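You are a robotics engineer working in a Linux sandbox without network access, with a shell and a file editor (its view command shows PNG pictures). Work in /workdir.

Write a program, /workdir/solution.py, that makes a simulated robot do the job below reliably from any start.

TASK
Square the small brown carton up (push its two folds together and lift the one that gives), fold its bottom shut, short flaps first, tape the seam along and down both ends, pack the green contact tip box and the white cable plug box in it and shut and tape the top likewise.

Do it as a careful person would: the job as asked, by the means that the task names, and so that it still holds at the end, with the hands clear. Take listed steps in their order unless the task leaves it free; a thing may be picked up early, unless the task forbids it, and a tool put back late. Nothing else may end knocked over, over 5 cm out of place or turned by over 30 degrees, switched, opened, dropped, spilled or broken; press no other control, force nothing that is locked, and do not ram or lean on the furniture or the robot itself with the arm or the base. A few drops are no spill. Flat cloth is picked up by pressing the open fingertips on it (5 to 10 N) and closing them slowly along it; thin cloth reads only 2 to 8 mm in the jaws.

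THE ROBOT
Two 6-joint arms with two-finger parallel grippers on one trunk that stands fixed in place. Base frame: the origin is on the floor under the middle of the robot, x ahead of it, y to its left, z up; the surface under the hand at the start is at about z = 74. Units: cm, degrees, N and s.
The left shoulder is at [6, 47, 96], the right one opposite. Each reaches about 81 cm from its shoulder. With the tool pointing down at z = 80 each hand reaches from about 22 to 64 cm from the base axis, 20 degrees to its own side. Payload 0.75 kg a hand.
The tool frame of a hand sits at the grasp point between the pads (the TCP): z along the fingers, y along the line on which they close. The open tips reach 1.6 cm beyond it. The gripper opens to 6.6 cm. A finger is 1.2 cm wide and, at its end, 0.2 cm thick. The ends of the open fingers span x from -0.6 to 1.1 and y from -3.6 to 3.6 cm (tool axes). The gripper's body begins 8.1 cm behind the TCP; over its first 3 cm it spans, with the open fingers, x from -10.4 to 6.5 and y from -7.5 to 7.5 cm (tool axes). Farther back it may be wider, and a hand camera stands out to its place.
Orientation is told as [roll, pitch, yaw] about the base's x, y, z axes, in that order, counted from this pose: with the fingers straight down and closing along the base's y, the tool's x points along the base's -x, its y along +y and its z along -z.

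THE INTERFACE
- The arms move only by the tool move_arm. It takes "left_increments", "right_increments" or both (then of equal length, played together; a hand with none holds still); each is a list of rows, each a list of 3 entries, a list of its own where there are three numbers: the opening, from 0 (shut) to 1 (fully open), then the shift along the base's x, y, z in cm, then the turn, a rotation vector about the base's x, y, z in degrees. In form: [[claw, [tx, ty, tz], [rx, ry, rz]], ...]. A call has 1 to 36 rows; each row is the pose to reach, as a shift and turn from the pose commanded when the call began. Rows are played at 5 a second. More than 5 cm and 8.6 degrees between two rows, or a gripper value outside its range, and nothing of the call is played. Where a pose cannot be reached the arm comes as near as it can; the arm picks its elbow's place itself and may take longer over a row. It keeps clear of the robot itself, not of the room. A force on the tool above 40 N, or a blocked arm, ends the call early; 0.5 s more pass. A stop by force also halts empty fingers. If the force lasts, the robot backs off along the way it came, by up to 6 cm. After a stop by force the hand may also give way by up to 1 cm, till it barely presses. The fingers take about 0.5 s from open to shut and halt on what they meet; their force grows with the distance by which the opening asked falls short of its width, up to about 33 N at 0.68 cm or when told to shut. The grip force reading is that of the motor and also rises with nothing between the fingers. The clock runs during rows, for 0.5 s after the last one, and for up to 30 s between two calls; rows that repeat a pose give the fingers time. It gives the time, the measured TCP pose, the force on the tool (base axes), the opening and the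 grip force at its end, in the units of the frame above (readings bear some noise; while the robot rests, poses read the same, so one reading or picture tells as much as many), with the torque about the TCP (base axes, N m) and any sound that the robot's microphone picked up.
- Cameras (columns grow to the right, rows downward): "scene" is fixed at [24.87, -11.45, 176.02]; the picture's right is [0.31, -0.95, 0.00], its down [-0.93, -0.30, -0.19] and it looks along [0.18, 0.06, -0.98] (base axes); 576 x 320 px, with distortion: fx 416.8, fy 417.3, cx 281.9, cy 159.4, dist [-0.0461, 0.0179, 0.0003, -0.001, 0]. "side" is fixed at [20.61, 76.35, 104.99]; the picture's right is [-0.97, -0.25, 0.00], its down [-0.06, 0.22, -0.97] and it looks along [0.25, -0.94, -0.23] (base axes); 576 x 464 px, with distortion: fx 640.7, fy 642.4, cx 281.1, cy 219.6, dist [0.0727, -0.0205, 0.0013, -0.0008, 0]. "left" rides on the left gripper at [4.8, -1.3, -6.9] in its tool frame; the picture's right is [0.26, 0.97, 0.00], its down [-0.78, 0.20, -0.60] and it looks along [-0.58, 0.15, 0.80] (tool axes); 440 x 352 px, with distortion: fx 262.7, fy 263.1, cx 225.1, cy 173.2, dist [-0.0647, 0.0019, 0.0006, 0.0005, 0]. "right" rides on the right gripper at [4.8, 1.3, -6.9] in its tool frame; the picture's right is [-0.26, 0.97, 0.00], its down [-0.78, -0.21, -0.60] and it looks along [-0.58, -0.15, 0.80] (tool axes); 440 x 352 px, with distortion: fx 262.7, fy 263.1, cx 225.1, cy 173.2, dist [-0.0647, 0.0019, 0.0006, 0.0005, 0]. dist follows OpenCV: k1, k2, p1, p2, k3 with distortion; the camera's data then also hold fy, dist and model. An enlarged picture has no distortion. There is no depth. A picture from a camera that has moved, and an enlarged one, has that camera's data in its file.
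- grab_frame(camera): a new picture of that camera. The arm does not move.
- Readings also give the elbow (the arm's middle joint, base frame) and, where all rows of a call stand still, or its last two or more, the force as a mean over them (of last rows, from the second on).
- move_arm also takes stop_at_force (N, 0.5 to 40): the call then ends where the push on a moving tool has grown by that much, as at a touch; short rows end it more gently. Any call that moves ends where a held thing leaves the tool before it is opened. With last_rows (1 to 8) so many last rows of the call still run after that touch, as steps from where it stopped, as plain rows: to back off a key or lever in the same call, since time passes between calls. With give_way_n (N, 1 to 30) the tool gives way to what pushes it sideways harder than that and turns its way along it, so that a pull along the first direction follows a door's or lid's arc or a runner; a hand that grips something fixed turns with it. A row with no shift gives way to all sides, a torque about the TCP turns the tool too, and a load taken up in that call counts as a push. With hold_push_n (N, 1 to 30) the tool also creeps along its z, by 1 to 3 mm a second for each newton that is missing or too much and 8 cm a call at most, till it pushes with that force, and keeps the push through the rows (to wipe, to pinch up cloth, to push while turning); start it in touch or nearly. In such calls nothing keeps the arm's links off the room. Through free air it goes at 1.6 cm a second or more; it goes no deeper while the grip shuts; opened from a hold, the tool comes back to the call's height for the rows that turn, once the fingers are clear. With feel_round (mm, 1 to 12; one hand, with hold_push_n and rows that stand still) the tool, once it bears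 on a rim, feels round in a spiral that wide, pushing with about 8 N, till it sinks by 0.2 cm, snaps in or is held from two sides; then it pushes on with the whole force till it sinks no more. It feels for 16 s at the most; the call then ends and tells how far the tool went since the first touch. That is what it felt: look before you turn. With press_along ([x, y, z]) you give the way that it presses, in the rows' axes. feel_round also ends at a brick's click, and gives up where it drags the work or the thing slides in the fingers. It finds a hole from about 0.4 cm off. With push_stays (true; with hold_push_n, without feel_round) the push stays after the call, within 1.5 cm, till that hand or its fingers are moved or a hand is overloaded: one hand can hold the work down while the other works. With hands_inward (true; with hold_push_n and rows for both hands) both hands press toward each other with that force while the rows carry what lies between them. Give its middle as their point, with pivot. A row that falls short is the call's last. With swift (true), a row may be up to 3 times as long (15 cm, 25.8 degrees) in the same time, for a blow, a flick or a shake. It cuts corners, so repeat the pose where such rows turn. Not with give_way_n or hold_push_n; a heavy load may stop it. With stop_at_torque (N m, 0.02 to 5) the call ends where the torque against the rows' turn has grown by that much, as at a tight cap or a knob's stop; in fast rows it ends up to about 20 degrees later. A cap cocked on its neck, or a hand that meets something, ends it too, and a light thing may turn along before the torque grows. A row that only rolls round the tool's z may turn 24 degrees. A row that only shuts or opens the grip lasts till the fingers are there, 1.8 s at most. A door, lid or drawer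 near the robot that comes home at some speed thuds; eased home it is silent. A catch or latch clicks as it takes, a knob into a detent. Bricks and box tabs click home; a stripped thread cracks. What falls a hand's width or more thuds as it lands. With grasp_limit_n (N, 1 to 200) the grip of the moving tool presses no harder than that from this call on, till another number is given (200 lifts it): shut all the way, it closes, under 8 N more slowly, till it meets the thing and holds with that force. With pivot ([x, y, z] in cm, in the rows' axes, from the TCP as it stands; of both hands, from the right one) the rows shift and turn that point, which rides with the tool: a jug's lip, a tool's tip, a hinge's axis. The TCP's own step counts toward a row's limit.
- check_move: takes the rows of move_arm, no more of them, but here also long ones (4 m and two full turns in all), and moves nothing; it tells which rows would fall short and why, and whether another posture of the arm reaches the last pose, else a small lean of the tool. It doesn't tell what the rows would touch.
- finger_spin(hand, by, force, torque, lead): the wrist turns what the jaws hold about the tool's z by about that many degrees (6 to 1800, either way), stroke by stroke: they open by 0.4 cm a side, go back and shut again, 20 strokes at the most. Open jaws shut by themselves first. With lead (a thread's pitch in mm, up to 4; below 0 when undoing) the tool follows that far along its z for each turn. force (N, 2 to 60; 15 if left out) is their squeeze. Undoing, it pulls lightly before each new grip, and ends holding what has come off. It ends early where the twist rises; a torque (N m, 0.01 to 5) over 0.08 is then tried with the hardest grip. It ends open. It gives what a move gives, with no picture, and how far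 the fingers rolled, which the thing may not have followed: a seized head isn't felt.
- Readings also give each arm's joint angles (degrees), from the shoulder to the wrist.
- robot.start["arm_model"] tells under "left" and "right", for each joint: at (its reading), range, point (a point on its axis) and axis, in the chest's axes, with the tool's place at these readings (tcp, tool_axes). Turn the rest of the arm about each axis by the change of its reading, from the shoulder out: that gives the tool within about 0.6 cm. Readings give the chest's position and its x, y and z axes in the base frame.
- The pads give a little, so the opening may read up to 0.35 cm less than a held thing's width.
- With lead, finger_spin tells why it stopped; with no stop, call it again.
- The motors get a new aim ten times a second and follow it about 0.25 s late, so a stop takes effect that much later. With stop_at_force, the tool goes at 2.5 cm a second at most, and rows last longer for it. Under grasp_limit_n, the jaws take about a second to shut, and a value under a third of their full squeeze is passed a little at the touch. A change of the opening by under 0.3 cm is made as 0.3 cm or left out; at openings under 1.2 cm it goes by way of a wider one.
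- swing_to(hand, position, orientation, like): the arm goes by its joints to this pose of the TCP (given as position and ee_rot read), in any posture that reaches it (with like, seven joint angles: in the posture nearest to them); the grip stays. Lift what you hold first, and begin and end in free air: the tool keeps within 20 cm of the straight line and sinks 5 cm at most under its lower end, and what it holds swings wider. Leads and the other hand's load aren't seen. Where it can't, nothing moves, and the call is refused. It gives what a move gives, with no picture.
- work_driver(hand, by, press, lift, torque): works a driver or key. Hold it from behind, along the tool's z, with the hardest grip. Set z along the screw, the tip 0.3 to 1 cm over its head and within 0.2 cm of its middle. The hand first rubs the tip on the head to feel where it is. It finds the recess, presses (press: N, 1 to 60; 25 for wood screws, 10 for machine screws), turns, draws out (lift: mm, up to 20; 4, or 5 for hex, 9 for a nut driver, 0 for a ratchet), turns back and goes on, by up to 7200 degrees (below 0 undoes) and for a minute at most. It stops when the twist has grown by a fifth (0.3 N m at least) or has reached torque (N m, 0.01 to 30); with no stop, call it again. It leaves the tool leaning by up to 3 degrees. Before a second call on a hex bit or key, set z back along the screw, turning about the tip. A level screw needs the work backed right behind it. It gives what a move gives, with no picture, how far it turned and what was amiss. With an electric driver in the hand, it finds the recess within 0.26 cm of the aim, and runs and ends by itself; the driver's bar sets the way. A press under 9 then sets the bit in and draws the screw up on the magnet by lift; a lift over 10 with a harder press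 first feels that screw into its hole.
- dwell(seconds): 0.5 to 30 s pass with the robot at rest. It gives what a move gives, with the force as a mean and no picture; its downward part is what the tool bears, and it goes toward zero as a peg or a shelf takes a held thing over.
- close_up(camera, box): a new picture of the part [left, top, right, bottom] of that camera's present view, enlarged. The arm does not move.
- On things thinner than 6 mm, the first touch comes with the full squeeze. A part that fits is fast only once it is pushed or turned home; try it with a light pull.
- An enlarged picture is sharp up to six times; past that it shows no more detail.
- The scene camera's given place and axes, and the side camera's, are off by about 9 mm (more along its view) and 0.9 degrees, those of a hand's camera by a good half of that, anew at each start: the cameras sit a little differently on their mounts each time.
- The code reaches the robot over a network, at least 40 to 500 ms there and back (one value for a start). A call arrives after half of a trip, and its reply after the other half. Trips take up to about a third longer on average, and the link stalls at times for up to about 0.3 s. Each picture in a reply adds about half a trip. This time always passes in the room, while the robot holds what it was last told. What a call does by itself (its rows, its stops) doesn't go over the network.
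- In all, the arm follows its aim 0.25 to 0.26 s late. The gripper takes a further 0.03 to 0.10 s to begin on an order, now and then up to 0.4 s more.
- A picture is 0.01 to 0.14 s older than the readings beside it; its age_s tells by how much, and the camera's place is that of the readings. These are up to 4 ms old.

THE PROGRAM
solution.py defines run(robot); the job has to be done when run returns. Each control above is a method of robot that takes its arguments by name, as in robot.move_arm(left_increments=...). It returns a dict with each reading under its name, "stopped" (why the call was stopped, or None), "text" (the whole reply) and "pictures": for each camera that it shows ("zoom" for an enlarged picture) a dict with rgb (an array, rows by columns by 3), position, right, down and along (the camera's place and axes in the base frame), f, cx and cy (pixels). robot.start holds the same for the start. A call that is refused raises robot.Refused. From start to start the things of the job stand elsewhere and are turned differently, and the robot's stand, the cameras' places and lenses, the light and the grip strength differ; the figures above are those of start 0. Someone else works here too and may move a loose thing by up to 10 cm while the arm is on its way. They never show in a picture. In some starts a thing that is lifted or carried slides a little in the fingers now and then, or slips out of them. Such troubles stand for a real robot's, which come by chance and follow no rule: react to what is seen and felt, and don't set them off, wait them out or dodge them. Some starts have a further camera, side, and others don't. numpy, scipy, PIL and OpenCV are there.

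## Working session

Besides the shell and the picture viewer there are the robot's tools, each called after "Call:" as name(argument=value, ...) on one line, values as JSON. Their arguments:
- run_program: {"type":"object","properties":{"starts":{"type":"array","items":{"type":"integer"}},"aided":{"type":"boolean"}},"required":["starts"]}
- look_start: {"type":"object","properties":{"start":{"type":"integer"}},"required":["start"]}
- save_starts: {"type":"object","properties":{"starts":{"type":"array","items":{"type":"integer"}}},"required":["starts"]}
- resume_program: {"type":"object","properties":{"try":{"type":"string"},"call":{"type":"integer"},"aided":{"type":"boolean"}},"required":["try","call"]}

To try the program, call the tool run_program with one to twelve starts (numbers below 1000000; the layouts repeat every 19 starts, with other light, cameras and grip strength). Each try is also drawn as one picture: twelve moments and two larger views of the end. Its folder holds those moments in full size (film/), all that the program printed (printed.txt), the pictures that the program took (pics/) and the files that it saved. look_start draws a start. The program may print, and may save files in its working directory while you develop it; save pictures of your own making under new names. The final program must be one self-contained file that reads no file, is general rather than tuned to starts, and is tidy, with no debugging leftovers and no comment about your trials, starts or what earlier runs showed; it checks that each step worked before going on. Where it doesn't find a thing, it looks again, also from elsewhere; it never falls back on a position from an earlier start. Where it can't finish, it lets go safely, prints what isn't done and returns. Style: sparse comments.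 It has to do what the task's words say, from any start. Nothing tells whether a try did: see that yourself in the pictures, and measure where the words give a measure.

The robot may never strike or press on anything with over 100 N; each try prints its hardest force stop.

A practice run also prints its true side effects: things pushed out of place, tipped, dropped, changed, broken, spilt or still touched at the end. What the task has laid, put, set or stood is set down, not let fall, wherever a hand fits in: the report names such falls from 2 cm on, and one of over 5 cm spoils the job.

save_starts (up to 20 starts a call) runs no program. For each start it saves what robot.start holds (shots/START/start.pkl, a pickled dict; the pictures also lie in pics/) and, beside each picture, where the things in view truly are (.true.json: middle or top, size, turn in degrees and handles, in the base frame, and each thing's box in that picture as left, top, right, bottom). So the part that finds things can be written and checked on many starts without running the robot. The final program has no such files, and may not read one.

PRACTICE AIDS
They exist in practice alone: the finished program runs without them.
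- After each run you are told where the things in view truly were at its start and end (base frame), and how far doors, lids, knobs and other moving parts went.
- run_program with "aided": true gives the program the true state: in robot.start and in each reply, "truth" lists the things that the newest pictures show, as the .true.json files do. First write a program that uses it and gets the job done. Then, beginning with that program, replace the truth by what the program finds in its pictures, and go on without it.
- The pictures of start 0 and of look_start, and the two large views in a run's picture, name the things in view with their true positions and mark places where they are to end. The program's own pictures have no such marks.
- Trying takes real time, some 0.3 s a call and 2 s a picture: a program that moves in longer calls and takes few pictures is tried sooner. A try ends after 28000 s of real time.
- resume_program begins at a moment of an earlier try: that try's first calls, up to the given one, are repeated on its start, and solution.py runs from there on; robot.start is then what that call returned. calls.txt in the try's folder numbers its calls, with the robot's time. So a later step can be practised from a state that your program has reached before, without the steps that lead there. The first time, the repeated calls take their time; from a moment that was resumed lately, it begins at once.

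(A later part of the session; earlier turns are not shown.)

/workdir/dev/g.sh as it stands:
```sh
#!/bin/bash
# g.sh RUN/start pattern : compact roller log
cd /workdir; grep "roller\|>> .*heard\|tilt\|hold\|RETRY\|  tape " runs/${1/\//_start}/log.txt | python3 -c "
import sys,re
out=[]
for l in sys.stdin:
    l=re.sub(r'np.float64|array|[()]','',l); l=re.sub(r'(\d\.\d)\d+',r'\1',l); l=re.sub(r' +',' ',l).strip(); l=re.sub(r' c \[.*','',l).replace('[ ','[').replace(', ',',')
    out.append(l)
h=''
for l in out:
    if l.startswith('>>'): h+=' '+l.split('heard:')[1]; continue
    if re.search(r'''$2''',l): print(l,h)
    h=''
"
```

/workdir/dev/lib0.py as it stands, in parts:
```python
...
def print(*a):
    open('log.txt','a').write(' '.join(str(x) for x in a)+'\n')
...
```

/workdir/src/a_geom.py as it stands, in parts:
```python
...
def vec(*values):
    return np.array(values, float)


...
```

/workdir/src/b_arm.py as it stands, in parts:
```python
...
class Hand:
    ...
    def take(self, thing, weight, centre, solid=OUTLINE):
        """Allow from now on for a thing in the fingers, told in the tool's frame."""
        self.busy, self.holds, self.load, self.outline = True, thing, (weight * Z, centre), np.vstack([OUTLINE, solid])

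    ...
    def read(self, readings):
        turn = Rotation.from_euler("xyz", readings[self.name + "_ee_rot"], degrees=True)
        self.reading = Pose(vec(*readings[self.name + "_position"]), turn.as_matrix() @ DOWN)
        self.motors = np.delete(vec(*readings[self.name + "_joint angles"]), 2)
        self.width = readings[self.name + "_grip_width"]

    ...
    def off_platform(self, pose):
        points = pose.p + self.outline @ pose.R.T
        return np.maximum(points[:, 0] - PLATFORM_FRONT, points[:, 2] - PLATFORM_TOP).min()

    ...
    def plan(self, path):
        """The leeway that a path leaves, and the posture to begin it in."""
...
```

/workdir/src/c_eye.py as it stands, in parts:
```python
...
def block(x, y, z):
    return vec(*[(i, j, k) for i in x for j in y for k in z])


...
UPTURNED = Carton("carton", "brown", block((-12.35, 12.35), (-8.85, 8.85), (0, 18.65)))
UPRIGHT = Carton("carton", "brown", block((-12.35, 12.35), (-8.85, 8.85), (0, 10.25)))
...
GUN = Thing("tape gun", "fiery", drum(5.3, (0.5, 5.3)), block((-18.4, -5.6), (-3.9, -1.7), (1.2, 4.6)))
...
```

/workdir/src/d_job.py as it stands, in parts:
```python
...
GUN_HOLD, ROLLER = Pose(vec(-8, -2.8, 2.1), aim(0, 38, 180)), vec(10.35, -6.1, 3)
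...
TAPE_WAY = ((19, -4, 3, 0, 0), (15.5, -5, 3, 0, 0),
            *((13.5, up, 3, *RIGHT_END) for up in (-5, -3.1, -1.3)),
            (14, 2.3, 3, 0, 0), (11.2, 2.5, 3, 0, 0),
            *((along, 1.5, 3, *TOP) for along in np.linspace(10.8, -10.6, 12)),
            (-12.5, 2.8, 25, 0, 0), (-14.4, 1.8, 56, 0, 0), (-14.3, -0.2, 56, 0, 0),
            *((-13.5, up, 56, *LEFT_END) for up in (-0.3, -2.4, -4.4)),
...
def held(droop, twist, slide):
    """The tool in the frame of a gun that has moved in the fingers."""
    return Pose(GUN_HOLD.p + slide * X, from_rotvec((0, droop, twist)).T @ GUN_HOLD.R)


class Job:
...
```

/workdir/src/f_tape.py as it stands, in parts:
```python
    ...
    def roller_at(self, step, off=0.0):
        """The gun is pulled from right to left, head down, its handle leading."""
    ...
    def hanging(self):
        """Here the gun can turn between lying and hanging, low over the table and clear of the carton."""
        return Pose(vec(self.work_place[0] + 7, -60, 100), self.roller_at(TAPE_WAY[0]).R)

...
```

View /workdir/m2.png

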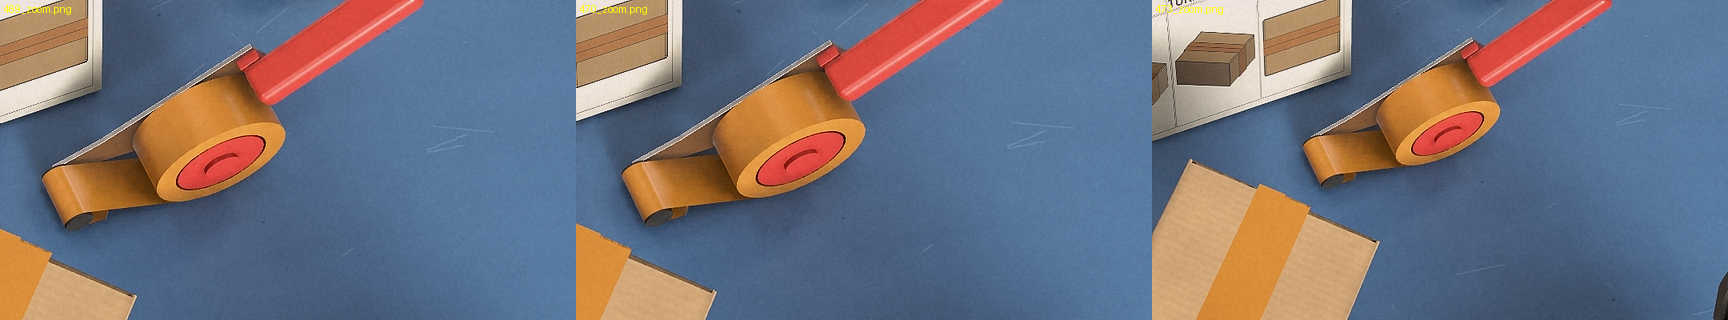

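View /workdir/m1.png

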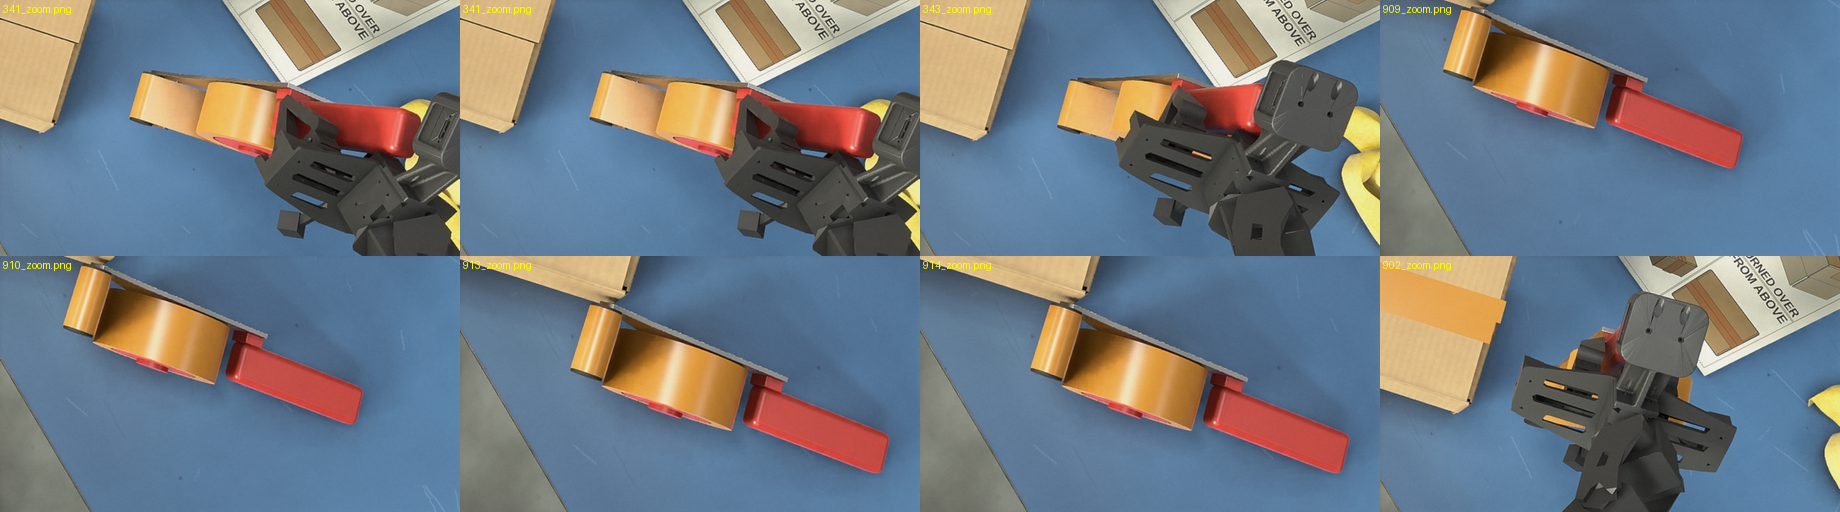

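```bash
cd /workdir && for d in $(ls -d runs/0[6-9]*_start* | sort -V); do f=$d/log.txt; [ -f $f ] || continue; n=$(grep -c "left the tool" $f); g=$(grep -c "^ *[0-9]* gun " $f); b=$(grep -c "gripped" $f); [ $n -gt 0 -o $g -gt 0 ] && echo "$d guns=$g boxes=$b left=$n $(grep -A1 'left the tool' $f | grep -o 'RETRY.*\|FAILED.*' | cut -c1-110 | tr '\n' ';')"; done | tail -50; grep -h "slid\|slip" runs/09*/log.txt | grep ">>" | head
```

```text
runs/066_start0 guns=1 boxes=0 left=0 
runs/067_start0 guns=1 boxes=0 left=0 
runs/070_start0 guns=1 boxes=0 left=0 
runs/087_start0 guns=1 boxes=0 left=0 
runs/089_start1 guns=0 boxes=0 left=1 
runs/089_start11 guns=0 boxes=0 left=2 FAILED the arm was stopped: stopped in row 1 (right hand): the held thing left the tool; the commanded pose is;
runs/090_start1 guns=1 boxes=0 left=1 
runs/090_start3 guns=0 boxes=0 left=1 
runs/090_start7 guns=0 boxes=0 left=1 
runs/090_start11 guns=1 boxes=0 left=1 
runs/090_start13 guns=1 boxes=0 left=1 
runs/091_start11 guns=4 boxes=4 left=0 
runs/092_start1 guns=1 boxes=0 left=2 
runs/092_start3 guns=0 boxes=0 left=2 
runs/092_start4 guns=1 boxes=0 left=2 FAILED a thing slipped out of the fingers @ lay_tape>look_at_gun>_travel2>travel>move>play;
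runs/092_start7 guns=1 boxes=0 left=1 
runs/092_start13 guns=0 boxes=0 left=1 
runs/093_start4 guns=0 boxes=0 left=1 FAILED a thing slipped out of the fingers @ xshow>_travel2>travel>move>play;
runs/094_start4 guns=1 boxes=0 left=1 
runs/095_start1 guns=6 boxes=0 left=1 
runs/095_start3 guns=6 boxes=0 left=0 
runs/095_start4 guns=6 boxes=0 left=1 
runs/095_start7 guns=11 boxes=0 left=1 
runs/096_start0 guns=2 boxes=4 left=0 
runs/096_start2 guns=24 boxes=4 left=3 RETRY a thing slipped out of the fingers return_gun>put_gun_back>_travel2>travel>move>play;RETRY a thing slipped out of the fingers return_gun>put_gun_back>_travel2>travel>move>play;
runs/096_start3 guns=0 boxes=2 left=2 
runs/096_start4 guns=2 boxes=2 left=2 RETRY a thing slipped out of the fingers return_gun>put_gun_back>_travel2>travel>move>play;
runs/096_start5 guns=13 boxes=2 left=4 RETRY a thing slipped out of the fingers tape>lay_tape>bring_gun>_travel2>travel>move>play;RETRY a thing slipped out of the fingers return_gun>put_gun_back>_travel2>travel>move>play;
runs/096_start6 guns=18 boxes=4 left=2 RETRY a thing slipped out of the fingers tape>lay_tape>bring_gun>_travel2>travel>move>play;
runs/096_start7 guns=3 boxes=4 left=2 
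runs/096_start9 guns=0 boxes=1 left=2 
runs/096_start11 guns=1 boxes=1 left=1 
runs/096_start13 guns=36 boxes=2 left=2 
```

```bash
cd /workdir && for s in 0 2 4 5 6 7 11 13; do echo "== $s"; grep "hold \[" runs/096_start$s/log.txt | awk '{printf "%s ", $0}' | sed 's/  hold//g; s/\[[^]]*\] \([01]\.[0-9]*\) /\1 /g' | cut -c1-700; echo; done; sed -n '920,930p' runs/096_start2/calls.txt | cut -c1-200
```

```text
== 0
 [ 0.92  0.07 -0.24] 0.75  [ 2.85 -0.09 -0.47] 0.75 

== 2
 [12.1  -0.11 -0.79] 0.92  [10.66 -0.09 -0.61] 0.69  [12.17 -0.09 -0.3 ] 0.92  [ 8.62 -0.15 -0.57] 0.57  [ 8.43 -0.06 -0.49] 0.50  [ 8.43 -0.18 -0.5 ] 0.64  [11.11 -0.12 -0.22] 0.79  [11.75 -0.14 -0.41] 0.93  [13.9  -0.12 -1.17] 0.85  [ 8.08 -0.14 -0.74] 0.57  [ 7.99 -0.17 -0.73] 0.50  [ 8.05 -0.26 -0.63] 0.64  [11.49 -0.16 -0.57] 0.86  [ 8.8  -0.11 -0.69] 0.57  [ 6.68 -0.24 -0.75] 0.55  [ 8.89 -0.28 -0.49] 0.64  [ 9.15 -0.13 -0.6 ] 0.57  [ 9.1  -0.11 -0.64] 0.45  [ 8.86 -0.19 -0.43] 0.64  [ 8.34 -0.08 -0.49] 0.64  [ 8.5  -0.13 -0.77] 0.57  [ 8.29 -0.09 -0.88] 0.50  [ 8.39 -0.2  -0.71] 0.55  [ 8.71 -0.09 -0.43] 0.64  [ 8.74 -0.14 -1.26] 0.64  [ 9.22 -0.09 -0.72] 0.64  [13.01 -0.19 -1.26] 0.9

== 4
 [11.43 -0.17 -1.23] 0.83  [11.31 -0.15 -0.7 ] 0.77 

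== 5
 [9. 0. 0.] 0.00  [12.32 -0.03  0.12] 0.50  [9. 0. 0.] 0.00  [9. 0. 0.] 0.00  [9. 0. 0.] 0.00  [13.08 -0.08  0.32] 0.50  [9. 0. 0.] 0.00  [ 8.22 -0.08 -0.42] 0.67  [9. 0. 0.] 0.00  [9. 0. 0.] 0.00  [11.86 -0.03  0.05] 0.50  [9. 0. 0.] 0.00  [ 6.77 -0.2   0.07] 0.75  [ 2.88 -0.04  0.27] 0.80  [ 8.12  0.01 -0.02] 0.50  [11.06 -0.03  0.1 ] 0.50  [9. 0. 0.] 0.00  [ 5.04  0.18 -0.56] 0.75  [9. 0. 0.] 0.00  [ 7.76 -0.   -0.17] 0.67  [9. 0. 0.] 0.00  [9. 0. 0.] 0.00  [9.78 0.02 0.17] 0.67  [9. 0. 0.] 0.00  [2.52 0.28 0.03] 0.60  [ 2.34 -0.08  0.84] 0.67  [9. 0. 0.] 0.00 

== 6
 [12.64 -0.28 -0.08] 0.77  [11.37 -0.52 -1.2 ] 0.79  [14.32  0.26 -0.62] 0.77  [13.56 -0.07 -0.55] 0.71  [17.51  0.71 -0.64] 0.64  [18.59  0.7  -0.65] 0.64  [12.98 -0.18 -0.06] 0.69  [18.28  0.6  -0.46] 0.71  [11.13 -0.37 -0.31] 0.79  [10.07 -0.3  -0.44] 0.79  [13.94  0.09 -0.73] 0.79  [16.63  0.36 -0.52] 0.69  [10.42 -0.33 -0.4 ] 0.71  [10.66 -0.28 -0.53] 0.77  [11.61 -0.36 -0.38] 0.77  [16.86  0.49 -0.04] 0.79 

== 7
 [ 6.99 -0.45 -0.6 ] 0.64  [ 3.95 -0.71 -0.75] 0.64  [ 4.17 -0.09  0.95] 0.50  [-0.16 -0.55 -0.72] 0.71 

== 11

== 13
 [13.23  0.01  0.21] 0.50  [14.47 -0.53 -0.02] 0.89  [ 5.58 -0.01  0.08] 0.50  [ 7.71 -0.13 -0.5 ] 0.50  [ 9.19 -0.46 -0.12] 0.83  [10.99  0.01  0.41] 0.50  [13.2  -0.43  0.03] 0.88  [9.77 0.01 0.39] 0.50  [11.6  -0.29 -0.42] 0.88  [13.37  0.01  0.03] 0.50  [14.52 -0.58  0.1 ] 0.89  [9.36 0.01 0.28] 0.75  [11.62 -0.42 -0.38] 0.62  [13.83  0.01 -0.01] 0.50  [14.09 -0.55 -0.28] 0.89  [14.81 -0.    0.3 ] 0.75  [14.78 -0.34 -0.11] 0.88  [13.47  0.01  0.16] 0.50  [14.34 -0.7   0.06] 0.89  [11.48  0.01  0.15] 0.50  [13.07 -0.64 -0.1 ] 0.89  [11.2   0.01  0.21] 0.50  [13.06 -0.48 -0.25] 0.89  [7.67 0.   0.09] 0.75  [ 9.1  -0.27 -0.53] 0.62  [ 9.15 -0.5  -0.2 ] 0.83  [11.76  0.01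  0.2 ] 0.50  [13.66

920 2049.4 s grab_frame
921 2051.7 s move_arm
922 2057.4 s move_arm
923 2065.6 s move_arm
924 2067.6 s move_arm
925 2075.8 s move_arm
926 2078.8 s move_arm
927 2087.1 s move_arm
928 2090.1 s move_arm
929 2091.2 s swing_to
930 2092.4 s swing_to
```

```bash
cd /workdir && dev/g.sh 096/4 '13\.5|14\.[34]|12\.5|tape' | head -44; echo; dev/g.sh 096/0 '13\.5|14\.[34]|12\.5|tape' | head -34
```

```text
299 13.5,-5,0.0,[0.,0.,0.] roller [13.6 0.3 -4.4] dev [-1. 12. 3.] e [-0.2 0.2 0.2] w 2.2   rip
301 13.5,-5,0.3,[-0.1,-0. ,-0.1] roller [13.8 0.3 -4.5] dev [-0. 12. 4.] e [-0.2 0.3 0.2] w 2.2 
303 13.5,-3.1,0.5,[-0.1,-0.1,-0.2] roller [13.7 0.1 -2.8] dev [-0. 12. 5.] e [-0.4 0.2 0.1] w 2.2 
305 13.5,-1.3,0.8,[-0. ,-0. ,-0.2] roller [13.9 0.2 -1. ] dev [-1. 12. 7.] e [-0.3 0.2 0.2] w 2.2   rip
307 13.5,-1.3,0.8,[0. ,0. ,-0.2] roller [13.6 0.2 -0.9] dev [-0. 12. 6.] e [-0.4 0.3 0.3] w 2.2 
348 -14.3,-0.2 roller [-15.6 -0.8 -0.4] dev [-0. 12. 2.] e [-0.3 0.1 0.3] w 2.1 
350 -13.5,-0.3,0.0,[0.,0.,0.] roller [-13.8 -1. -1.3] dev [-1. 12. 1.] e [0.5 -0.2 -0.7] w 2.1 
352 -13.5,-0.3,0.5,[0.1,0.1,0.4] roller [-13.8 -0.9 -1.2] dev [-0. 12. -0.] e [0.3 -0.1 -0.8] w 2.2 
354 -13.5,-2.4,0.8,[0.1,0.1,0.6] roller [-13.8 -0.9 -3.4] dev [-1. 12. -2.] e [0.2 -0.2 -0.8] w 2.2 
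356 -13.5,-4.4,0.8,[0.1,0.1,0.7] roller [-13.7 -0.7 -4.8] dev [-1. 12. -2.] e [0.3 -0.3 -0. ] w 2.2 
358 -13.5,-4.4,0.8,[0.1,0.1,0.4] roller [-13.7 -0.9 -5.2] dev [-1. 11. -2.] e [0.4 -0.3 -0.1] w 2.2 
tape [0.3 0.3 0.3 0.3 0.3 0.3 0.3 0.3 0.3 0.3 0.3 0.3 ] 
tape [0.1 0.1 0.1] 
tape [0.0 0.0 0.0] 
411 13.5,-1.3 roller [16. 0.2 -1.2] dev [-0. 12. 1.] e [0. -0.3 0.1] w 2.1 
419 -14.3,-0.2 roller [-15.2 0.1 -0.3] dev [-0. 13. 2.] e [-0.3 0. 0.6] w 2.1 
421 -13.5,-0.3,0.3,[0.,0.,0.] roller [-13.8 -0.1 -1.8] dev [-1. 13. -1.] e [0.3 -0.1 -0.7] w 2.2 
423 -13.5,-0.3,0.8,[0. ,0. ,0.4] roller [-13.7 -0.1 -1.7] dev [-1. 13. -2.] e [0.3 0. -0.6] w 2.2 
425 -13.5,-2.4,1.1,[0. ,0. ,0.6] roller [-13.7 -0. -3.8] dev [-1. 13. -3.] e [0.2 -0. -0.6] w 2.2 
427 -13.5,-4.4,1.1,[0. ,0. ,0.6] roller [-13.7 -0.2 -5.5] dev [-1. 13. -4.] e [0.2 -0.3 -0.1] w 2.2 
429 -13.5,-4.4,1.1,[0.1,0.1,0.4] roller [-13.6 -0.2 -5.9] dev [-1. 12. -4.] e [0.3 -0.3 -0.2] w 2.3 
RETRY cannot find the tape gun return_gun>find>search 
RETRY cannot find the tape gun return_gun>find>search 
RETRY cannot find the tape gun return_gun>find>search 
RETRY cannot find the tape gun return_gun>find>search 
RETRY cannot find the tape gun return_gun>find>search 
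RETRY the tape gun is not back in its place attempt>tape>return_gun 
tape [0.3 0.3 0.3 0.3 0.3 0.3 0.3 0.3 0.3 0.3 0.3 0.3 ] 
tape [0.1 0.1] 
tape [0. 0.0] 
RETRY cannot find the tape gun return_gun>find>search 
RETRY cannot find the tape gun return_gun>find>search 
RETRY cannot find the tape gun return_gun>find>search 
RETRY cannot find the tape gun return_gun>find>search 
RETRY cannot find the tape gun return_gun>find>search 
RETRY cannot find the tape gun return_gun>find>search 
RETRY the tape gun is not back in its place attempt>tape>return_gun 
tape [0.3 0.3 0.3 0.3 0.3 0.3 0.3 0.3 0.3 0.3 0.3 0.3 ] 
tape [0.1 0.1] 
tape [0. 0.] 
RETRY cannot find the tape gun return_gun>find>search 
RETRY cannot find the tape gun return_gun>find>search 
RETRY cannot find the tape gun return_gun>find>search 
RETRY cannot find the tape gun return_gun>find>search 

458 13.5,-5,0.0,[0.,0.,0.] roller [14. 0.5 -4.4] dev [-1. 2. 1.] e [-0.2 0.2 0.2] w 2.2   rip
460 13.5,-5,-0.0,[0. ,0. ,-0.1] roller [13.9 0.4 -4.4] dev [-0. 2. 1.] e [-0.2 0.2 0.3] w 2.2 
462 13.5,-3.1,-0.0,[-0. ,-0. ,-0.2] roller [13.8 0.3 -2.6] dev [-1. 2. 1.] e [-0.4 0.3 0.3] w 2.2   rip
464 13.5,-1.3,0.1,[0. ,0. ,-0.2] roller [13.8 0.3 -0.9] dev [-1. 3. 1.] e [-0.3 0.1 0.3] w 2.2   rip
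466 13.5,-1.3,0.1,[0.1,0.1,-0.3] roller [13.8 0.5 -0.8] dev [-1. 3. 1.] e [-0.3 0.1 0.3] w 2.2 
507 -14.3,-0.2 roller [-15.1 -1. 0.3] dev [0. 1. -1.] e [-0.2 0. 0.4] w 2.1 
509 -13.5,-0.3,0.0,[0.,0.,0.] roller [-13.6 -0.9 -0.5] dev [-1. 1. -0.] e [0.3 -0. -0.6] w 2.1   rip
511 -13.5,-0.3,0.3,[-0. ,-0. ,0.3] roller [-13.6 -1. -0.3] dev [-0. 0. -1.] e [0.3 0.1 -0.6] w 2.2 
513 -13.5,-2.4,0.4,[-0.1,-0.1,0.5] roller [-13.8 -1.2 -2.1] dev [-0. 1. -2.] e [0.2 -0.2 -0.2] w 2.2   rip
515 -13.5,-4.4,0.5,[-0. ,-0. ,0.4] roller [-13.8 -1.3 -3.8] dev [-1. 1. -2.] e [0.1 -0.1 0.1] w 2.2   rip
517 -13.5,-4.4,0.5,[0. ,0. ,0.2] roller [-13.8 -1.3 -4.1] dev [-1. 1. -2.] e [0. -0.2 0.1] w 2.2 
tape [0.1 0.1 0.1 0.2 0.2 0.2 0.2 0.2 0.2 0.2 0.2 0.3 ] 
tape [0.1 0.1 0.2] 
tape [0.3 0.3 0.3] 
{'name': 'white cable plug box','centre': [36.0,-4.7,77.0],'size': [12.5,5.5,4.5],'yaw': -82.0,'tilt': 0,'foot_top_z': [74.7,79.2]} 
762 13.5,-5,0.0,[0.,0.,0.] roller [13.7 0.5 -4.7] dev [-1. 5. 1.] e [-0.1 -0.1 0. ] w 2.2   rip,snap,rip
764 13.5,-5,-0.0,[0.,0.,-0.] roller [13.7 0.5 -4.7] dev [-1. 5. 1.] e [-0.1 -0. 0. ] w 2.2 
766 13.5,-3.1,-0.0,[-0.,-0.,-0.] roller [13.7 0.4 -2.8] dev [-1. 5. 1.] e [-0.1 0.1 0. ] w 2.2   snap,rip,snap,rip
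768 13.5,-1.3,0.0,[0.,0.,-0.] roller [13.7 0.7 -0.9] dev [-1. 5. 2.] e [-0.2 0.2 0.1] w 2.2   rip
770 13.5,-1.3,0.2,[0. ,0. ,-0.1] roller [13.6 0.6 -1. ] dev [-0. 5. 1.] e [-0.1 0. 0.1] w 2.2 
811 -14.3,-0.2 roller [-15.2 -0.7 -0. ] dev [-1. 3. -1.] e [-0. -0.1 0.2] w 2.1 
813 -13.5,-0.3,0.0,[0.,0.,0.] roller [-13.9 -0.7 -0.9] dev [-0. 3. -1.] e [0.4 -0.4 -0.8] w 2.2   rip
815 -13.5,-0.3,0.4,[0.2,0.2,0.5] roller [-13.8 -0.8 -0.9] dev [0. 2. -3.] e [0.3 -0.4 -0.8] w 2.2 
817 -13.5,-2.4,0.7,[0.3,0.2,0.8] roller [-13.9 -0.5 -2.2] dev [0. 2. -3.] e [0.1 -0.4 -0.1] w 2.2   rip
819 -13.5,-4.4,0.8,[0.3,0.3,0.5] roller [-13.9 -0.5 -4.5] dev [1. 1. -3.] e [0.2 -0.3 -0.1] w 2.2   rip
821 -13.5,-4.4,0.8,[0.3,0.2,0.4] roller [-14. -0.6 -4.7] dev [1. 1. -4.] e [0.2 -0.4 -0.2] w 2.2   snap,rip
tape [0.1 0.1 0.1 0.1 0.2 0.2 0.2 0.2 0.2 0.2 0.2 0.3 ] 
tape [0.2 0.2 0.2] 
tape [0.3 0.3 0.3] 
```

```bash
cd /workdir && cat > /tmp/t1.py <<'EOF'
exec(open('/workdir/dev/env.py').read())
def log(*a): pass
J=Job.__new__(Job); J.left,J.right=HL,HR; J.gun_tilt=0
HR.take(GUN, 2.5, vec(4, 1, 0) @ GUN_HOLD.R, (block((-18.4, 11.6), (-7.3, 5.3), (-1, 5.3)) - GUN_HOLD.p) @ GUN_HOLD.R)
for C in (UPTURNED,UPRIGHT):
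  for x in (39,44,49):
    J.carton=C; J.places={C:vec(x,0.35*(x-39)-16,-48,0,90,90,90)}; J.work_place=vec(x,-15,-68)
    for droop in (2,12):
      J.gun_hold=held(droop,0,0); out=[]
      for lean in (56,62,66,70,75,80):
        way=[(a,u,lean if l==56 else l) for a,u,l,*_ in TAPE_WAY]
        path=[J.hanging(),*map(J.roller_at,way)]
        p=J.roller_at((-13.5,-4.4,lean)); p2=J.roller_at((-18.5,-4,lean-11))
        out.append(f"{lean}: {HR.plan(path)[0]:.0f}/{HR.off_platform(p):.1f}")
      print(C.size[2],x,droop,*out,sep='  ')
EOF
python3 /tmp/t1.py
```

```text
18.65  39  2  56: 25/9.9  62: 25/10.0  66: 25/10.1  70: 25/9.1  75: 22/7.1  80: 18/4.9
18.65  39  12  56: 22/6.9  62: 22/7.0  66: 20/7.1  70: 17/7.1  75: 14/7.2  80: 10/5.1
18.65  44  2  56: 25/14.4  62: 25/12.4  66: 25/10.8  70: 23/9.1  75: 19/7.1  80: 15/4.9
18.65  44  12  56: 15/11.9  62: 11/12.0  66: 8/11.2  70: 6/9.5  75: 3/7.3  80: 1/5.1
18.65  49  2  56: 25/14.4  62: 23/12.4  66: 21/10.8  70: 19/9.1  75: 15/7.1  80: 11/4.9
18.65  49  12  56: -1/14.3  62: -5/12.9  66: -7/11.2  70: -9/9.5  75: -11/7.3  80: -13/5.1
10.25  39  2  56: 22/6.0  62: 19/4.0  66: 6/2.4  70: -8/0.7  75: -24/-1.3  80: -41/-3.5
10.25  39  12  56: 12/5.9  62: 12/4.3  66: 9/2.8  70: -5/1.1  75: -22/-1.1  80: -40/-3.3
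10.25  44  2  56: 25/6.4  62: 19/4.0  66: 6/2.4  70: -8/0.7  75: -24/-1.3  80: -41/-3.4
10.25  44  12  56: 23/7.0  62: 17/4.5  66: 9/2.8  70: -5/1.1  75: -22/-1.1  80: -40/-3.3
10.25  49  2  56: 23/6.4  62: 18/4.0  66: 6/2.4  70: -3/1.3  75: -20/-0.8  80: -21/-0.9
10.25  49  12  56: 17/7.0  62: 10/4.5  66: 5/2.8  70: 0/1.8  75: -18/-0.6  80: -20/-0.8
```

```bash
cd /workdir && tail -12 runs/096_start11/log.txt | cut -c1-200; echo; grep -n "stopped" runs/096_start0/log.txt | cut -c1-200; echo; awk '/^MARK pack/{f=1} f' runs/096_start6/log.txt | grep -v "roller\|heard" | head -60 | cut -c1-200
```

```text
    ~~~~~~~^^^^^^^^^^^^^^^^^^^
  File "solution.py", line 426, in travel
    self.move(routes, 4, 7.5)
    ~~~~~~~~~^^^^^^^^^^^^^^^^
  File "solution.py", line 364, in move
    rows, numbers = self.rows_for(paths, speed, turn, push)
                    ~~~~~~~~~~~~~^^^^^^^^^^^^^^^^^^^^^^^^^^
  File "solution.py", line 317, in rows_for
    for number in range(max(map(len, paths.values()))):
                        ~~~^^^^^^^^^^^^^^^^^^^^^^^^^^
ValueError: max() iterable argument is empty


35:  >> 130 stopped in row 3 (right hand): the force on the tool passed its limit at 40 N (the readings are from after the stop); the commanded pose is now the measured one
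36:  RETRY the arm was stopped: stopped in row 3 (right hand): the force on the tool passed its limit at 40 N (the readings are from after the stop); the commanded pose is now the measured one attempt
49:  >> 170 stopped in row 2 (right hand): the force on the tool passed its limit at 44 N (the readings are from after the stop); the commanded pose is now the measured one
50:  RETRY the arm was stopped: stopped in row 2 (right hand): the force on the tool passed its limit at 44 N (the readings are from after the stop); the commanded pose is now the measured one attempt

MARK pack 1569
  see 1570 carto 1 [ 39.7  -4.3 -79.4  -1.9  -7.1  -0.9  -0.3] [-0.  -0.4 -0.4]
  see 1574 carto 3 [ 39.7  -4.5 -79.4  -0.6  -7.2  -1.4   1.4] [ 0.  -0.6 -0.4]
   1579  F l[-3.  4.  9.] r[-3. -4.  2.] l[ 0.2  -0.33  1.27] r[ 0.39 -0.09 -0.06] W89.4 backB:87 c:[30.5, -6.4, 79.3] y101.0 t87 frontB:90 leftB:90 rightB:90 rightT:119
   1581  F l[ 0. -1. -3.] r[-3. -0.  2.] l[0.38 0.03 0.37] r[ 0.36  0.07 -0.06] W89.4 backB:87 c:[31.0, -5.5, 80.3] y100.0 t93 frontB:90 leftB:90 rightB:90 rightT:62
  see 1585 carto 2 [ 39.6  -4.2 -79.4  -1.9  -6.9  -1.4  -0.6] [ 0.  -0.2  0.6]
  see 1590 carto 2 [ 39.6  -4.2 -79.5  -2.1  -6.7  -1.4  -0.6] [ 0.  -0.2  0.5]
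   1595 pinched 0.26 l[ 0.17 -0.09  0.22] r[-0.47  0.15 -0.09] W89.4 backB:87 backT:2 c:[30.8, -5.5, 80.0] y100.0 t92 frontB:90 leftB:90 rightB:90 rightT:62
  see 1596 carto 1 [ 39.5  -4.2 -79.7  -1.7  -2.8  -2.3  -0.6] [ 0.2 -0.2  0.3]
  see 1598 carto 1 [ 39.3 -14.9 -68.7  -0.7   0.2  -2.5   0. ] [ 0.4 -0.4  0.3]
   1603  F l[-3.  4.  0.] r[ 3. -1. 14.] l[ 0.17 -0.07  0.16] r[0.47 0.26 1.07] W89.4 backB:87 backT:2 c:[30.4, -17.8, 80.2] y111.0 t93 frontB:90 leftB:90 leftT:120 rightB:90 rightT:62
   1605  F l[-1.  1.  0.] r[-8. -0. -1.] l[-0.05 -0.29  0.12] r[ 0.09 -0.57 -0.08] W89.4 backB:87 c:[30.2, -18.0, 80.0] y111.0 t92 frontB:90 leftB:90 leftT:64 rightB:90 rightT:62
   1609 both F l[-0. -4. -1.] r[0. 9. 5.] l[-0.33 -0.57  0.2 ] r[-0.44  0.88  0.34] W89.4 backB:87 c:[30.7, -19.0, 79.9] y114.0 t92 frontB:90 leftB:90 leftT:99 rightB:90 rightT:106
   1611 twisted l[ 0.12 -0.33  1.54] r[-0.15  0.31 -0.02] W89.4 backB:87 backT:43 c:[32.0, -19.7, 80.1] y119.0 t93 frontB:90 leftB:90 leftT:102 rightB:90 rightT:107
   1614 twisted l[ 0.09 -0.61  2.19] r[ 0.09 -0.21 -0.02] W89.4 backB:87 backT:67 c:[31.4, -19.4, 80.1] y117.0 t93 frontB:90 leftB:90 leftT:88 rightB:90 rightT:89
   1617 taken F l[ 0. -3. 12.] r[ 3.  1. 17.] l[ 0.13 -0.62  2.21] r[-0.   -0.07  0.1 ] W89.4 backB:87 backT:67 c:[31.3, -19.4, 80.1] y116.0 t93 frontB:90 leftB:90 leftT:88 rightB:90 rightT:89
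   1621 pressed F l[ 3. -3. -4.] r[ -8. -10.  38.] l[-0.11  0.   -0.  ] r[-0.36 -0.24  0.16] W89.3 backB:87 backT:90 c:[31.4, -19.3, 80.0] y117.0 t93 frontB:90 leftB:90 leftT:90 rightB:90 rightT:90
  >> 1622 stopped in row 2 (right hand): the force on the tool passed its limit at 42 N (the readings are from after the stop); the commanded pose is now the measured one
  RETRY the arm was stopped: stopped in row 2 (right hand): the force on the tool passed its limit at 42 N (the readings are from after the stop); the commanded pose is now the measured one attempt>sh
  see 1630 carto 1 [ 40.  -16.  -63.2  -1.5  48.    0.3  90. ] [ 0.5 -0.1 -0.2]
  see 1635 carto 2 [ 39.9 -15.9 -63.2  -2.5  46.2   0.2  90. ] [ 0.5 -0.  -0.2]
   1639 pinched 0.26 l[ 0.06 -0.03  0.17] r[ 0.01 -0.   -0.21] W89.3 backB:87 backT:42 c:[31.7, -19.7, 80.0] y117.0 t92 frontB:90 leftB:90 leftT:86 rightB:90 rightT:87
  see 1640 carto 1 [ 39.9 -15.9 -63.3  -2.1  40.4   0.1  90. ] [ 0.5 -0.1 -0.3]
  see 1642 carto 1 [ 39.1 -15.  -67.   -2.7  40.6   0.3  90. ] [ 0.5 -0.1  0. ]
   1645 twisted l[ 0.05 -0.37  1.57] r[-0.22  0.23 -0.26] W89.3 backB:88 backT:70 c:[30.5, -18.5, 79.7] y112.0 t91 frontB:90 leftB:90 leftT:88 rightB:90 rightT:89
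   1648 taken F l[-3.  6. 12.] r[0. 0. 8.] l[ 0.13 -0.4   1.58] r[-0.28  0.13 -0.46] W89.3 backB:88 backT:70 c:[30.6, -18.5, 79.7] y112.0 t91 frontB:90 leftB:90 leftT:88 rightB:90 rightT:89
   1650 taken F l[-0.  3. 10.] r[ 1. -2. 16.] l[ 0.23 -0.31  1.47] r[-0.11  0.25  0.24] W89.3 backB:88 backT:70 c:[30.6, -18.5, 79.8] y112.0 t91 frontB:90 leftB:90 leftT:88 rightB:90 rightT:89
   1654 pressed F l[ 3. -3. -4.] r[-1. -4. 34.] l[-0.09  0.05 -0.32] r[-0.38  0.14  0.07] W89.3 backB:88 backT:90 c:[30.5, -18.4, 79.9] y112.0 t92 frontB:90 leftB:90 leftT:90 rightB:90 rightT:90
  see 1657 carto 2 [ 39.  -15.3 -67.9  -0.3  90.   -0.1  90. ] [ 0.5 -0.2  0.1]
   1662 pinched 0.25 l[-0.09 -0.24  0.2 ] r[-0.49  0.13 -0.02] W89.3 backB:88 backT:90 c:[30.5, -18.4, 79.7] y112.0 t92 frontB:90 frontT:-3 leftB:90 leftT:90 rightB:90 rightT:90
   1664 twisted l[-0.4  -0.49  1.38] r[-0.28  0.12 -0.03] W89.2 backB:89 backT:90 c:[30.7, -18.6, 79.7] y113.0 t91 frontB:90 frontT:58 leftB:90 leftT:90 rightB:90 rightT:90
  see 1667 carto 1 [ 38.8 -15.1 -68.8  -0.5  53.3  38.   90. ] [0.3 0.  0.2]
  see 1669 carto 1 [ 38.8 -16.5 -50.    0.   54.   36.7  90. ] [ 0.2 -0.2 -0. ]
   1672 twisted l[-0.43 -0.41  1.7 ] r[-0.01  0.17 -0.22] W89.3 backB:89 backT:52 c:[32.1, -22.0, 79.6] y131.0 t91 frontB:90 frontT:68 leftB:90 leftT:89 rightB:90 rightT:88
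   1675 taken F l[-4.  2. 11.] r[ 0. -1.  3.] l[-0.45 -0.42  1.71] r[-0.44  0.04 -0.8 ] W89.3 backB:89 backT:52 c:[32.1, -22.0, 79.6] y131.0 t91 frontB:90 frontT:68 leftB:90 leftT:89 rightB:90 rightT:
   1677 taken F l[-2. -1. 10.] r[ 0. -4. 21.] l[-0.35 -0.38  1.71] r[-0.39  0.02 -0.11] W89.3 backB:89 backT:52 c:[32.1, -22.0, 79.6] y131.0 t91 frontB:90 frontT:68 leftB:90 leftT:89 rightB:90 rightT:
   1679 taken F l[-1. -3. 12.] r[-4. -6. 28.] l[-0.34 -0.4   1.63] r[-0.31  0.1   0.47] W89.3 backB:89 backT:52 c:[32.1, -22.0, 79.5] y131.0 t91 frontB:90 frontT:68 leftB:90 leftT:89 rightB:90 rightT:
   1683 pressed F l[ 1. -5. -4.] r[ 1. -1. 33.] l[-0.31 -0.03 -0.02] r[-0.38  0.23 -0.15] W89.3 backB:89 backT:52 c:[32.2, -21.6, 79.2] y131.0 t89 frontB:90 frontT:90 leftB:90 leftT:90 rightB:90 right
  see 1687 carto 2 [ 39.1 -16.  -49.   -1.   56.7  90.   94.2] [ 0.3 -0.1 -0. ]
  >> 1688 stopped in row 15 (left hand): the force on the tool passed its limit at 40 N (the readings are from after the stop); the commanded pose is now the measured one
  RETRY the arm was stopped: stopped in row 15 (left hand): the force on the tool passed its limit at 40 N (the readings are from after the stop); the commanded pose is now the measured one attempt>sh
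  see 1697 carto 1 [ 39.3 -16.5 -48.4  -0.3  54.7  52.8  90. ] [ 0.2 -0.2 -0.4]
  see 1702 carto 2 [ 39.3 -16.4 -48.4   0.3  55.4  52.5  90. ] [ 0.2 -0.1 -0.4]
   1707 pinched 0.26 l[-0.14 -0.47  0.35] r[-0.12  0.07 -0.25] W89.3 backB:90 backT:52 c:[32.4, -22.4, 79.4] y133.0 t90 frontB:90 frontT:39 leftB:90 leftT:87 rightB:90 rightT:88
  see 1708 carto 1 [ 39.  -16.6 -47.4   0.2  53.5  38.9  90. ] [ 0.2 -0.1 -0.4]
   1711 twisted l[-0.25 -0.6   1.72] r[-0.38  0.16 -0.21] W89.3 backB:90 backT:52 c:[32.4, -22.5, 79.3] y133.0 t90 frontB:90 frontT:68 leftB:90 leftT:89 rightB:90 rightT:88
   1714 taken F l[-3.  7. 11.] r[1. 1. 3.] l[-0.23 -0.65  1.78] r[-0.4   0.11 -0.83] W89.3 backB:90 backT:52 c:[32.4, -22.5, 79.3] y133.0 t90 frontB:90 frontT:68 leftB:90 leftT:89 rightB:90 rightT:88
   1716 taken F l[-3.  5. 12.] r[-0. -4. 20.] l[-0.22 -0.67  1.74] r[-0.39  0.19 -0.22] W89.3 backB:90 backT:52 c:[32.4, -22.5, 79.3] y133.0 t90 frontB:90 frontT:68 leftB:90 leftT:89 rightB:90 rightT:
   1718 taken F l[-2.  4. 12.] r[-4. -6. 28.] l[-0.2  -0.66  1.74] r[-0.36  0.18  0.38] W89.3 backB:90 backT:52 c:[32.4, -22.5, 79.3] y133.0 t90 frontB:90 frontT:68 leftB:90 leftT:89 rightB:90 rightT:
   1722 pressed F l[ 1. -3. -5.] r[-0. -2. 35.] l[-0.36 -0.09 -0.03] r[-0.42  0.39 -0.12] W89.3 backB:90 backT:52 c:[32.4, -22.0, 79.2] y133.0 t90 frontB:90 frontT:90 leftB:90 leftT:90 rightB:90 right
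  see 1727 carto 2 [ 38.8 -15.9 -46.8   2.2  52.3  90.   94.2] [-0.1  0.1  0.2]
  >> 1728 stopped in row 15 (left hand): the force on the tool passed its limit at 40 N (the readings are from after the stop); the commanded pose is now the measured one
  RETRY the arm was stopped: stopped in row 15 (left hand): the force on the tool passed its limit at 40 N (the readings are from after the stop); the commanded pose is now the measured one attempt>sh
  see 1735 carto 1 [ 39.1 -16.6 -46.2  -0.1  54.1  52.2  90. ] [ 0.1 -0.1 -0.2]
  see 1740 carto 2 [ 39.1 -16.6 -46.2   0.3  54.9  52.2  90. ] [ 0.2 -0.1 -0.2]
   1745 pinched 0.25 l[-0.27 -0.08 -0.24] r[ 0.04  0.06 -0.24] W89.3 backB:90 backT:53 c:[32.6, -22.5, 79.2] y134.0 t90 frontB:90 frontT:41 leftB:90 leftT:87 rightB:90 rightT:88
  see 1746 carto 1 [ 39.  -16.5 -46.1   0.   53.6  40.4  90. ] [ 0.2 -0.1 -0.1]
   1749 twisted l[-0.45 -0.27  1.27] r[-0.11  0.39 -0.49] W89.3 backB:90 backT:53 c:[32.7, -22.5, 79.3] y134.0 t90 frontB:90 frontT:69 leftB:90 leftT:89 rightB:90 rightT:88
   1752 taken F l[-0. -0. 10.] r[1. 0. 3.] l[-0.37 -0.27  1.23] r[-0.44  0.21 -0.92] W89.3 backB:90 backT:52 c:[32.7, -22.5, 79.3] y134.0 t90 frontB:90 frontT:69 leftB:90 leftT:89 rightB:90 rightT:88
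   1754 taken F l[ 0. -2.  8.] r[-0. -2. 13.] l[-0.37 -0.27  1.23] r[-0.38  0.21 -0.28] W89.3 backB:90 backT:52 c:[32.7, -22.5, 79.2] y134.0 t90 frontB:90 frontT:69 leftB:90 leftT:89 rightB:90 rightT:
```

```bash
cd /workdir && for s in 0 2 4 5 6 7 11 13; do echo "== $s"; grep -E "^ +[0-9]+ (pressed|down|shut|anchor) F" runs/096_start$s/log.txt | head -14 | python3 -c "
import sys,re
for l in sys.stdin:
    t=l.split()[1]; v=[[float(x) for x in m.split()] for m in re.findall(r'[lr]\[([^\]]*)\]',l)]
    print(f'{t}: l{v[0][2]:.0f}({v[2][2]:.1f}) r{v[1][2]:.0f}({v[3][2]:.1f})',end=' | ')
print()"; done; sed -n 28,50p runs/096_start0/log.txt | cut -c1-200
```

```text
== 0
pressed: l-3(-0.1) r29(-0.2) | pressed: l-3(-0.1) r33(-0.2) | down: l21(-0.3) r29(-0.1) | shut: l24(-0.3) r-2(-0.4) | anchor: l29(-0.3) r6(-0.0) | down: l12(-0.1) r1(-0.1) | down: l15(0.1) r1(0.0) | pressed: l-4(0.1) r34(-0.2) | pressed: l-4(-0.1) r32(-0.2) | down: l23(-0.3) r30(-0.2) | shut: l22(-0.2) r-4(-0.5) | anchor: l29(-0.3) r6(0.0) | 
== 2
pressed: l-4(-0.6) r29(-0.3) | pressed: l-4(-0.4) r30(-0.2) | down: l21(-0.3) r26(-0.3) | shut: l23(-0.2) r-4(-0.4) | anchor: l29(-0.4) r5(0.0) | anchor: l27(-0.3) r-6(0.6) | anchor: l29(-0.3) r-4(-0.1) | anchor: l28(-0.3) r-5(0.2) | anchor: l27(-0.3) r-6(0.8) | anchor: l28(-0.3) r-4(-0.2) | anchor: l29(-0.3) r-7(0.9) | anchor: l27(-0.3) r-5(0.2) | anchor: l29(-0.3) r-4(-0.2) | anchor: l28(-0.3) r-5(-0.0) | 
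== 4
pressed: l-4(-0.6) r29(-0.2) | pressed: l-3(-0.4) r29(-0.1) | down: l20(-0.2) r26(-0.2) | shut: l22(-0.3) r-4(-0.4) | anchor: l29(-0.3) r-0(-0.0) | anchor: l28(-0.3) r-3(0.1) | 
== 5
pressed: l-4(-0.7) r30(-0.2) | pressed: l-5(-0.8) r30(-0.1) | down: l21(-0.3) r30(-0.2) | shut: l20(-0.4) r-3(-0.2) | anchor: l30(-0.5) r13(0.9) | anchor: l28(-0.4) r-4(0.0) | anchor: l27(-0.4) r-3(0.0) | 
== 6
pressed: l-3(0.4) r32(-0.2) | pressed: l-4(0.1) r30(-0.1) | down: l22(-0.3) r26(-0.1) | shut: l23(-0.2) r-3(-0.4) | anchor: l33(-0.2) r5(-0.1) | anchor: l28(-0.2) r-6(0.4) | anchor: l32(-0.2) r-4(0.1) | anchor: l28(-0.2) r-4(0.1) | anchor: l28(-0.2) r-4(0.2) | anchor: l28(-0.2) r-5(0.2) | anchor: l29(-0.2) r-5(0.3) | anchor: l31(-0.2) r-2(-0.1) | anchor: l31(-0.2) r-6(0.7) | anchor: l27(-0.2) r-2(-0.0) | 
== 7
pressed: l-4(-0.0) r28(-0.3) | pressed: l-4(-0.4) r30(-0.2) | down: l21(-0.6) r27(-0.2) | shut: l24(-0.7) r-4(-0.6) | anchor: l25(-0.5) r4(-0.0) | anchor: l28(-0.5) r-3(0.0) | down: l9(-0.2) r0(-0.1) | down: l10(-0.2) r-0(-0.1) | pressed: l-5(-0.7) r33(-0.3) | pressed: l-4(-0.1) r26(-0.2) | down: l22(-0.6) r23(-0.3) | shut: l20(-0.6) r-3(-0.3) | anchor: l28(-0.5) r5(-0.0) | 
== 11
pressed: l-4(-0.7) r31(-0.1) | pressed: l-4(-0.7) r32(0.0) | down: l27(-0.3) r32(-0.1) | shut: l21(-0.2) r-4(-0.6) | 
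== 13
pressed: l-4(-0.6) r32(-0.1) | pressed: l-4(-0.3) r31(-0.1) | down: l23(-0.3) r30(-0.2) | shut: l22(-0.3) r-3(-0.5) | anchor: l28(-0.3) r9(0.1) | anchor: l29(-0.3) r-4(-0.3) | anchor: l30(-0.3) r-4(0.4) | anchor: l28(-0.3) r-4(0.2) | anchor: l27(-0.3) r-3(-0.2) | anchor: l28(-0.3) r-4(0.1) | anchor: l28(-0.3) r-5(0.2) | anchor: l28(-0.3) r-4(0.0) | anchor: l27(-0.3) r-3(-0.2) | anchor: l26(-0.5) r-3(-0.1) | 
  see 110 flat  2 [ 43.9 -10.7 -88.9  16.9] [ 0.  -0.3 -0.9]
  see 114 flat  3 [ 43.9 -10.7 -88.9  17.5] [-0.  -0.3 -0.9]
   121 22  F l[-6. 13.  9.] r[ 1. -1. -4.] l[ 0.14 -0.01  0.07] r[-0.86  1.16 -0.62] W23.4 c:[43.8, -9.3, 74.2] y-89.0 t0
   123 40  F l[ 8. -3.  4.] r[ 0. -2. -5.] l[ 0.08 -0.24  0.13] r[-0.61  0.97 -0.59] W39.4 c:[43.9, -9.6, 74.4] y-89.0 t1
   125 57  F l[ 6. -0.  4.] r[ 0. -3. -4.] l[ 0.08 -0.08  0.12] r[-0.43  0.47 -0.67] W52.2 c:[43.9, -9.4, 74.9] y-89.0 t2
   127 70  F l[-1.  7. 12.] r[ -2. -14.   3.] l[0.17 0.1  0.25] r[ 0.2  -0.8  -0.47] W57.3 c:[44.1, -9.3, 75.3] y-88.0 t3
   129 80  F l[-6. 13. 18.] r[ -5. -11.   6.] l[0.22 0.26 0.25] r[ 0.24 -0.56 -0.53] W70.3 c:[44.0, -9.1, 74.9] y-88.0 t2
  >> 130 stopped in row 3 (right hand): the force on the tool passed its limit at 40 N (the readings are from after the stop); the commanded pose is now the measured one
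  RETRY the arm was stopped: stopped in row 3 (right hand): the force on the tool passed its limit at 40 N (the readings are from after the stop); the commanded pose is now the measured one attempt>sq
  see 138 flat  2 [ 44.4  -5.6 -85.7  22.2] [ 0.1 -0.2 -0.7]
  see 141 flat  2 [ 44.4  -5.6 -85.7  22.5] [ 0.1 -0.2 -0.7]
   145 drag l[-0.01  0.11 -0.24] r[-0.07  0.17  0.15] 
  see 147 flat  1 [ 44.1 -11.7 -89.2   2.6] [ 0.  -0.2 -0.2]
  see 151 flat  3 [ 44.1 -11.8 -89.3   2.4] [ 0.  -0.3 -0.3]
   157 22  F l[-3. 15. 11.] r[  1. -16.   0.] l[0.87 0.23 0.07] r[-0.3  -0.42 -0.4 ] W17.2 c:[43.9, -10.1, 74.2] y-89.0 t0
   159 40  F l[6. 5. 7.] r[ -4. -16.   7.] l[0.85 0.37 0.09] r[ 0.02 -0.6   0.17] W36.3 c:[44.0, -10.0, 74.2] y-88.0 t0
   161 57  F l[-1. 10. 11.] r[ -2. -14.  14.] l[0.91 0.58 0.14] r[ 0.35 -0.54  0.94] W55.5 c:[44.1, -9.8, 74.4] y-88.0 t1
   163 70  F l[-2. 14. 11.] r[ -5. -10.  18.] l[1.09 0.74 0.19] r[ 0.4  -0.11  1.36] W68.9 c:[44.3, -9.7, 74.5] y-88.0 t1
   165 80  F l[-0. 15. 16.] r[-9. -9. 25.] l[1.23 0.76 0.29] r[0.41 0.4  1.67] W80.2 c:[44.4, -9.6, 74.5] y-88.0 t2
   167 89  F l[-1. 14. 18.] r[-6. -4. 23.] l[1.22 0.75 0.29] r[0.41 0.66 1.82] W89.2 c:[44.4, -9.6, 74.5] y-88.0 t2
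   169 97  F l[-1. 14. 20.] r[-3. -3. 22.] l[1.24 0.81 0.28] r[0.38 0.97 1.87] W97.5 c:[44.4, -9.6, 74.6] y-88.0 t2
  >> 170 stopped in row 2 (right hand): the force on the tool passed its limit at 44 N (the readings are from after the stop); the commanded pose is now the measured one
  RETRY the arm was stopped: stopped in row 2 (right hand): the force on the tool passed its limit at 44 N (the readings are from after the stop); the commanded pose is now the measured one attempt>sq
```

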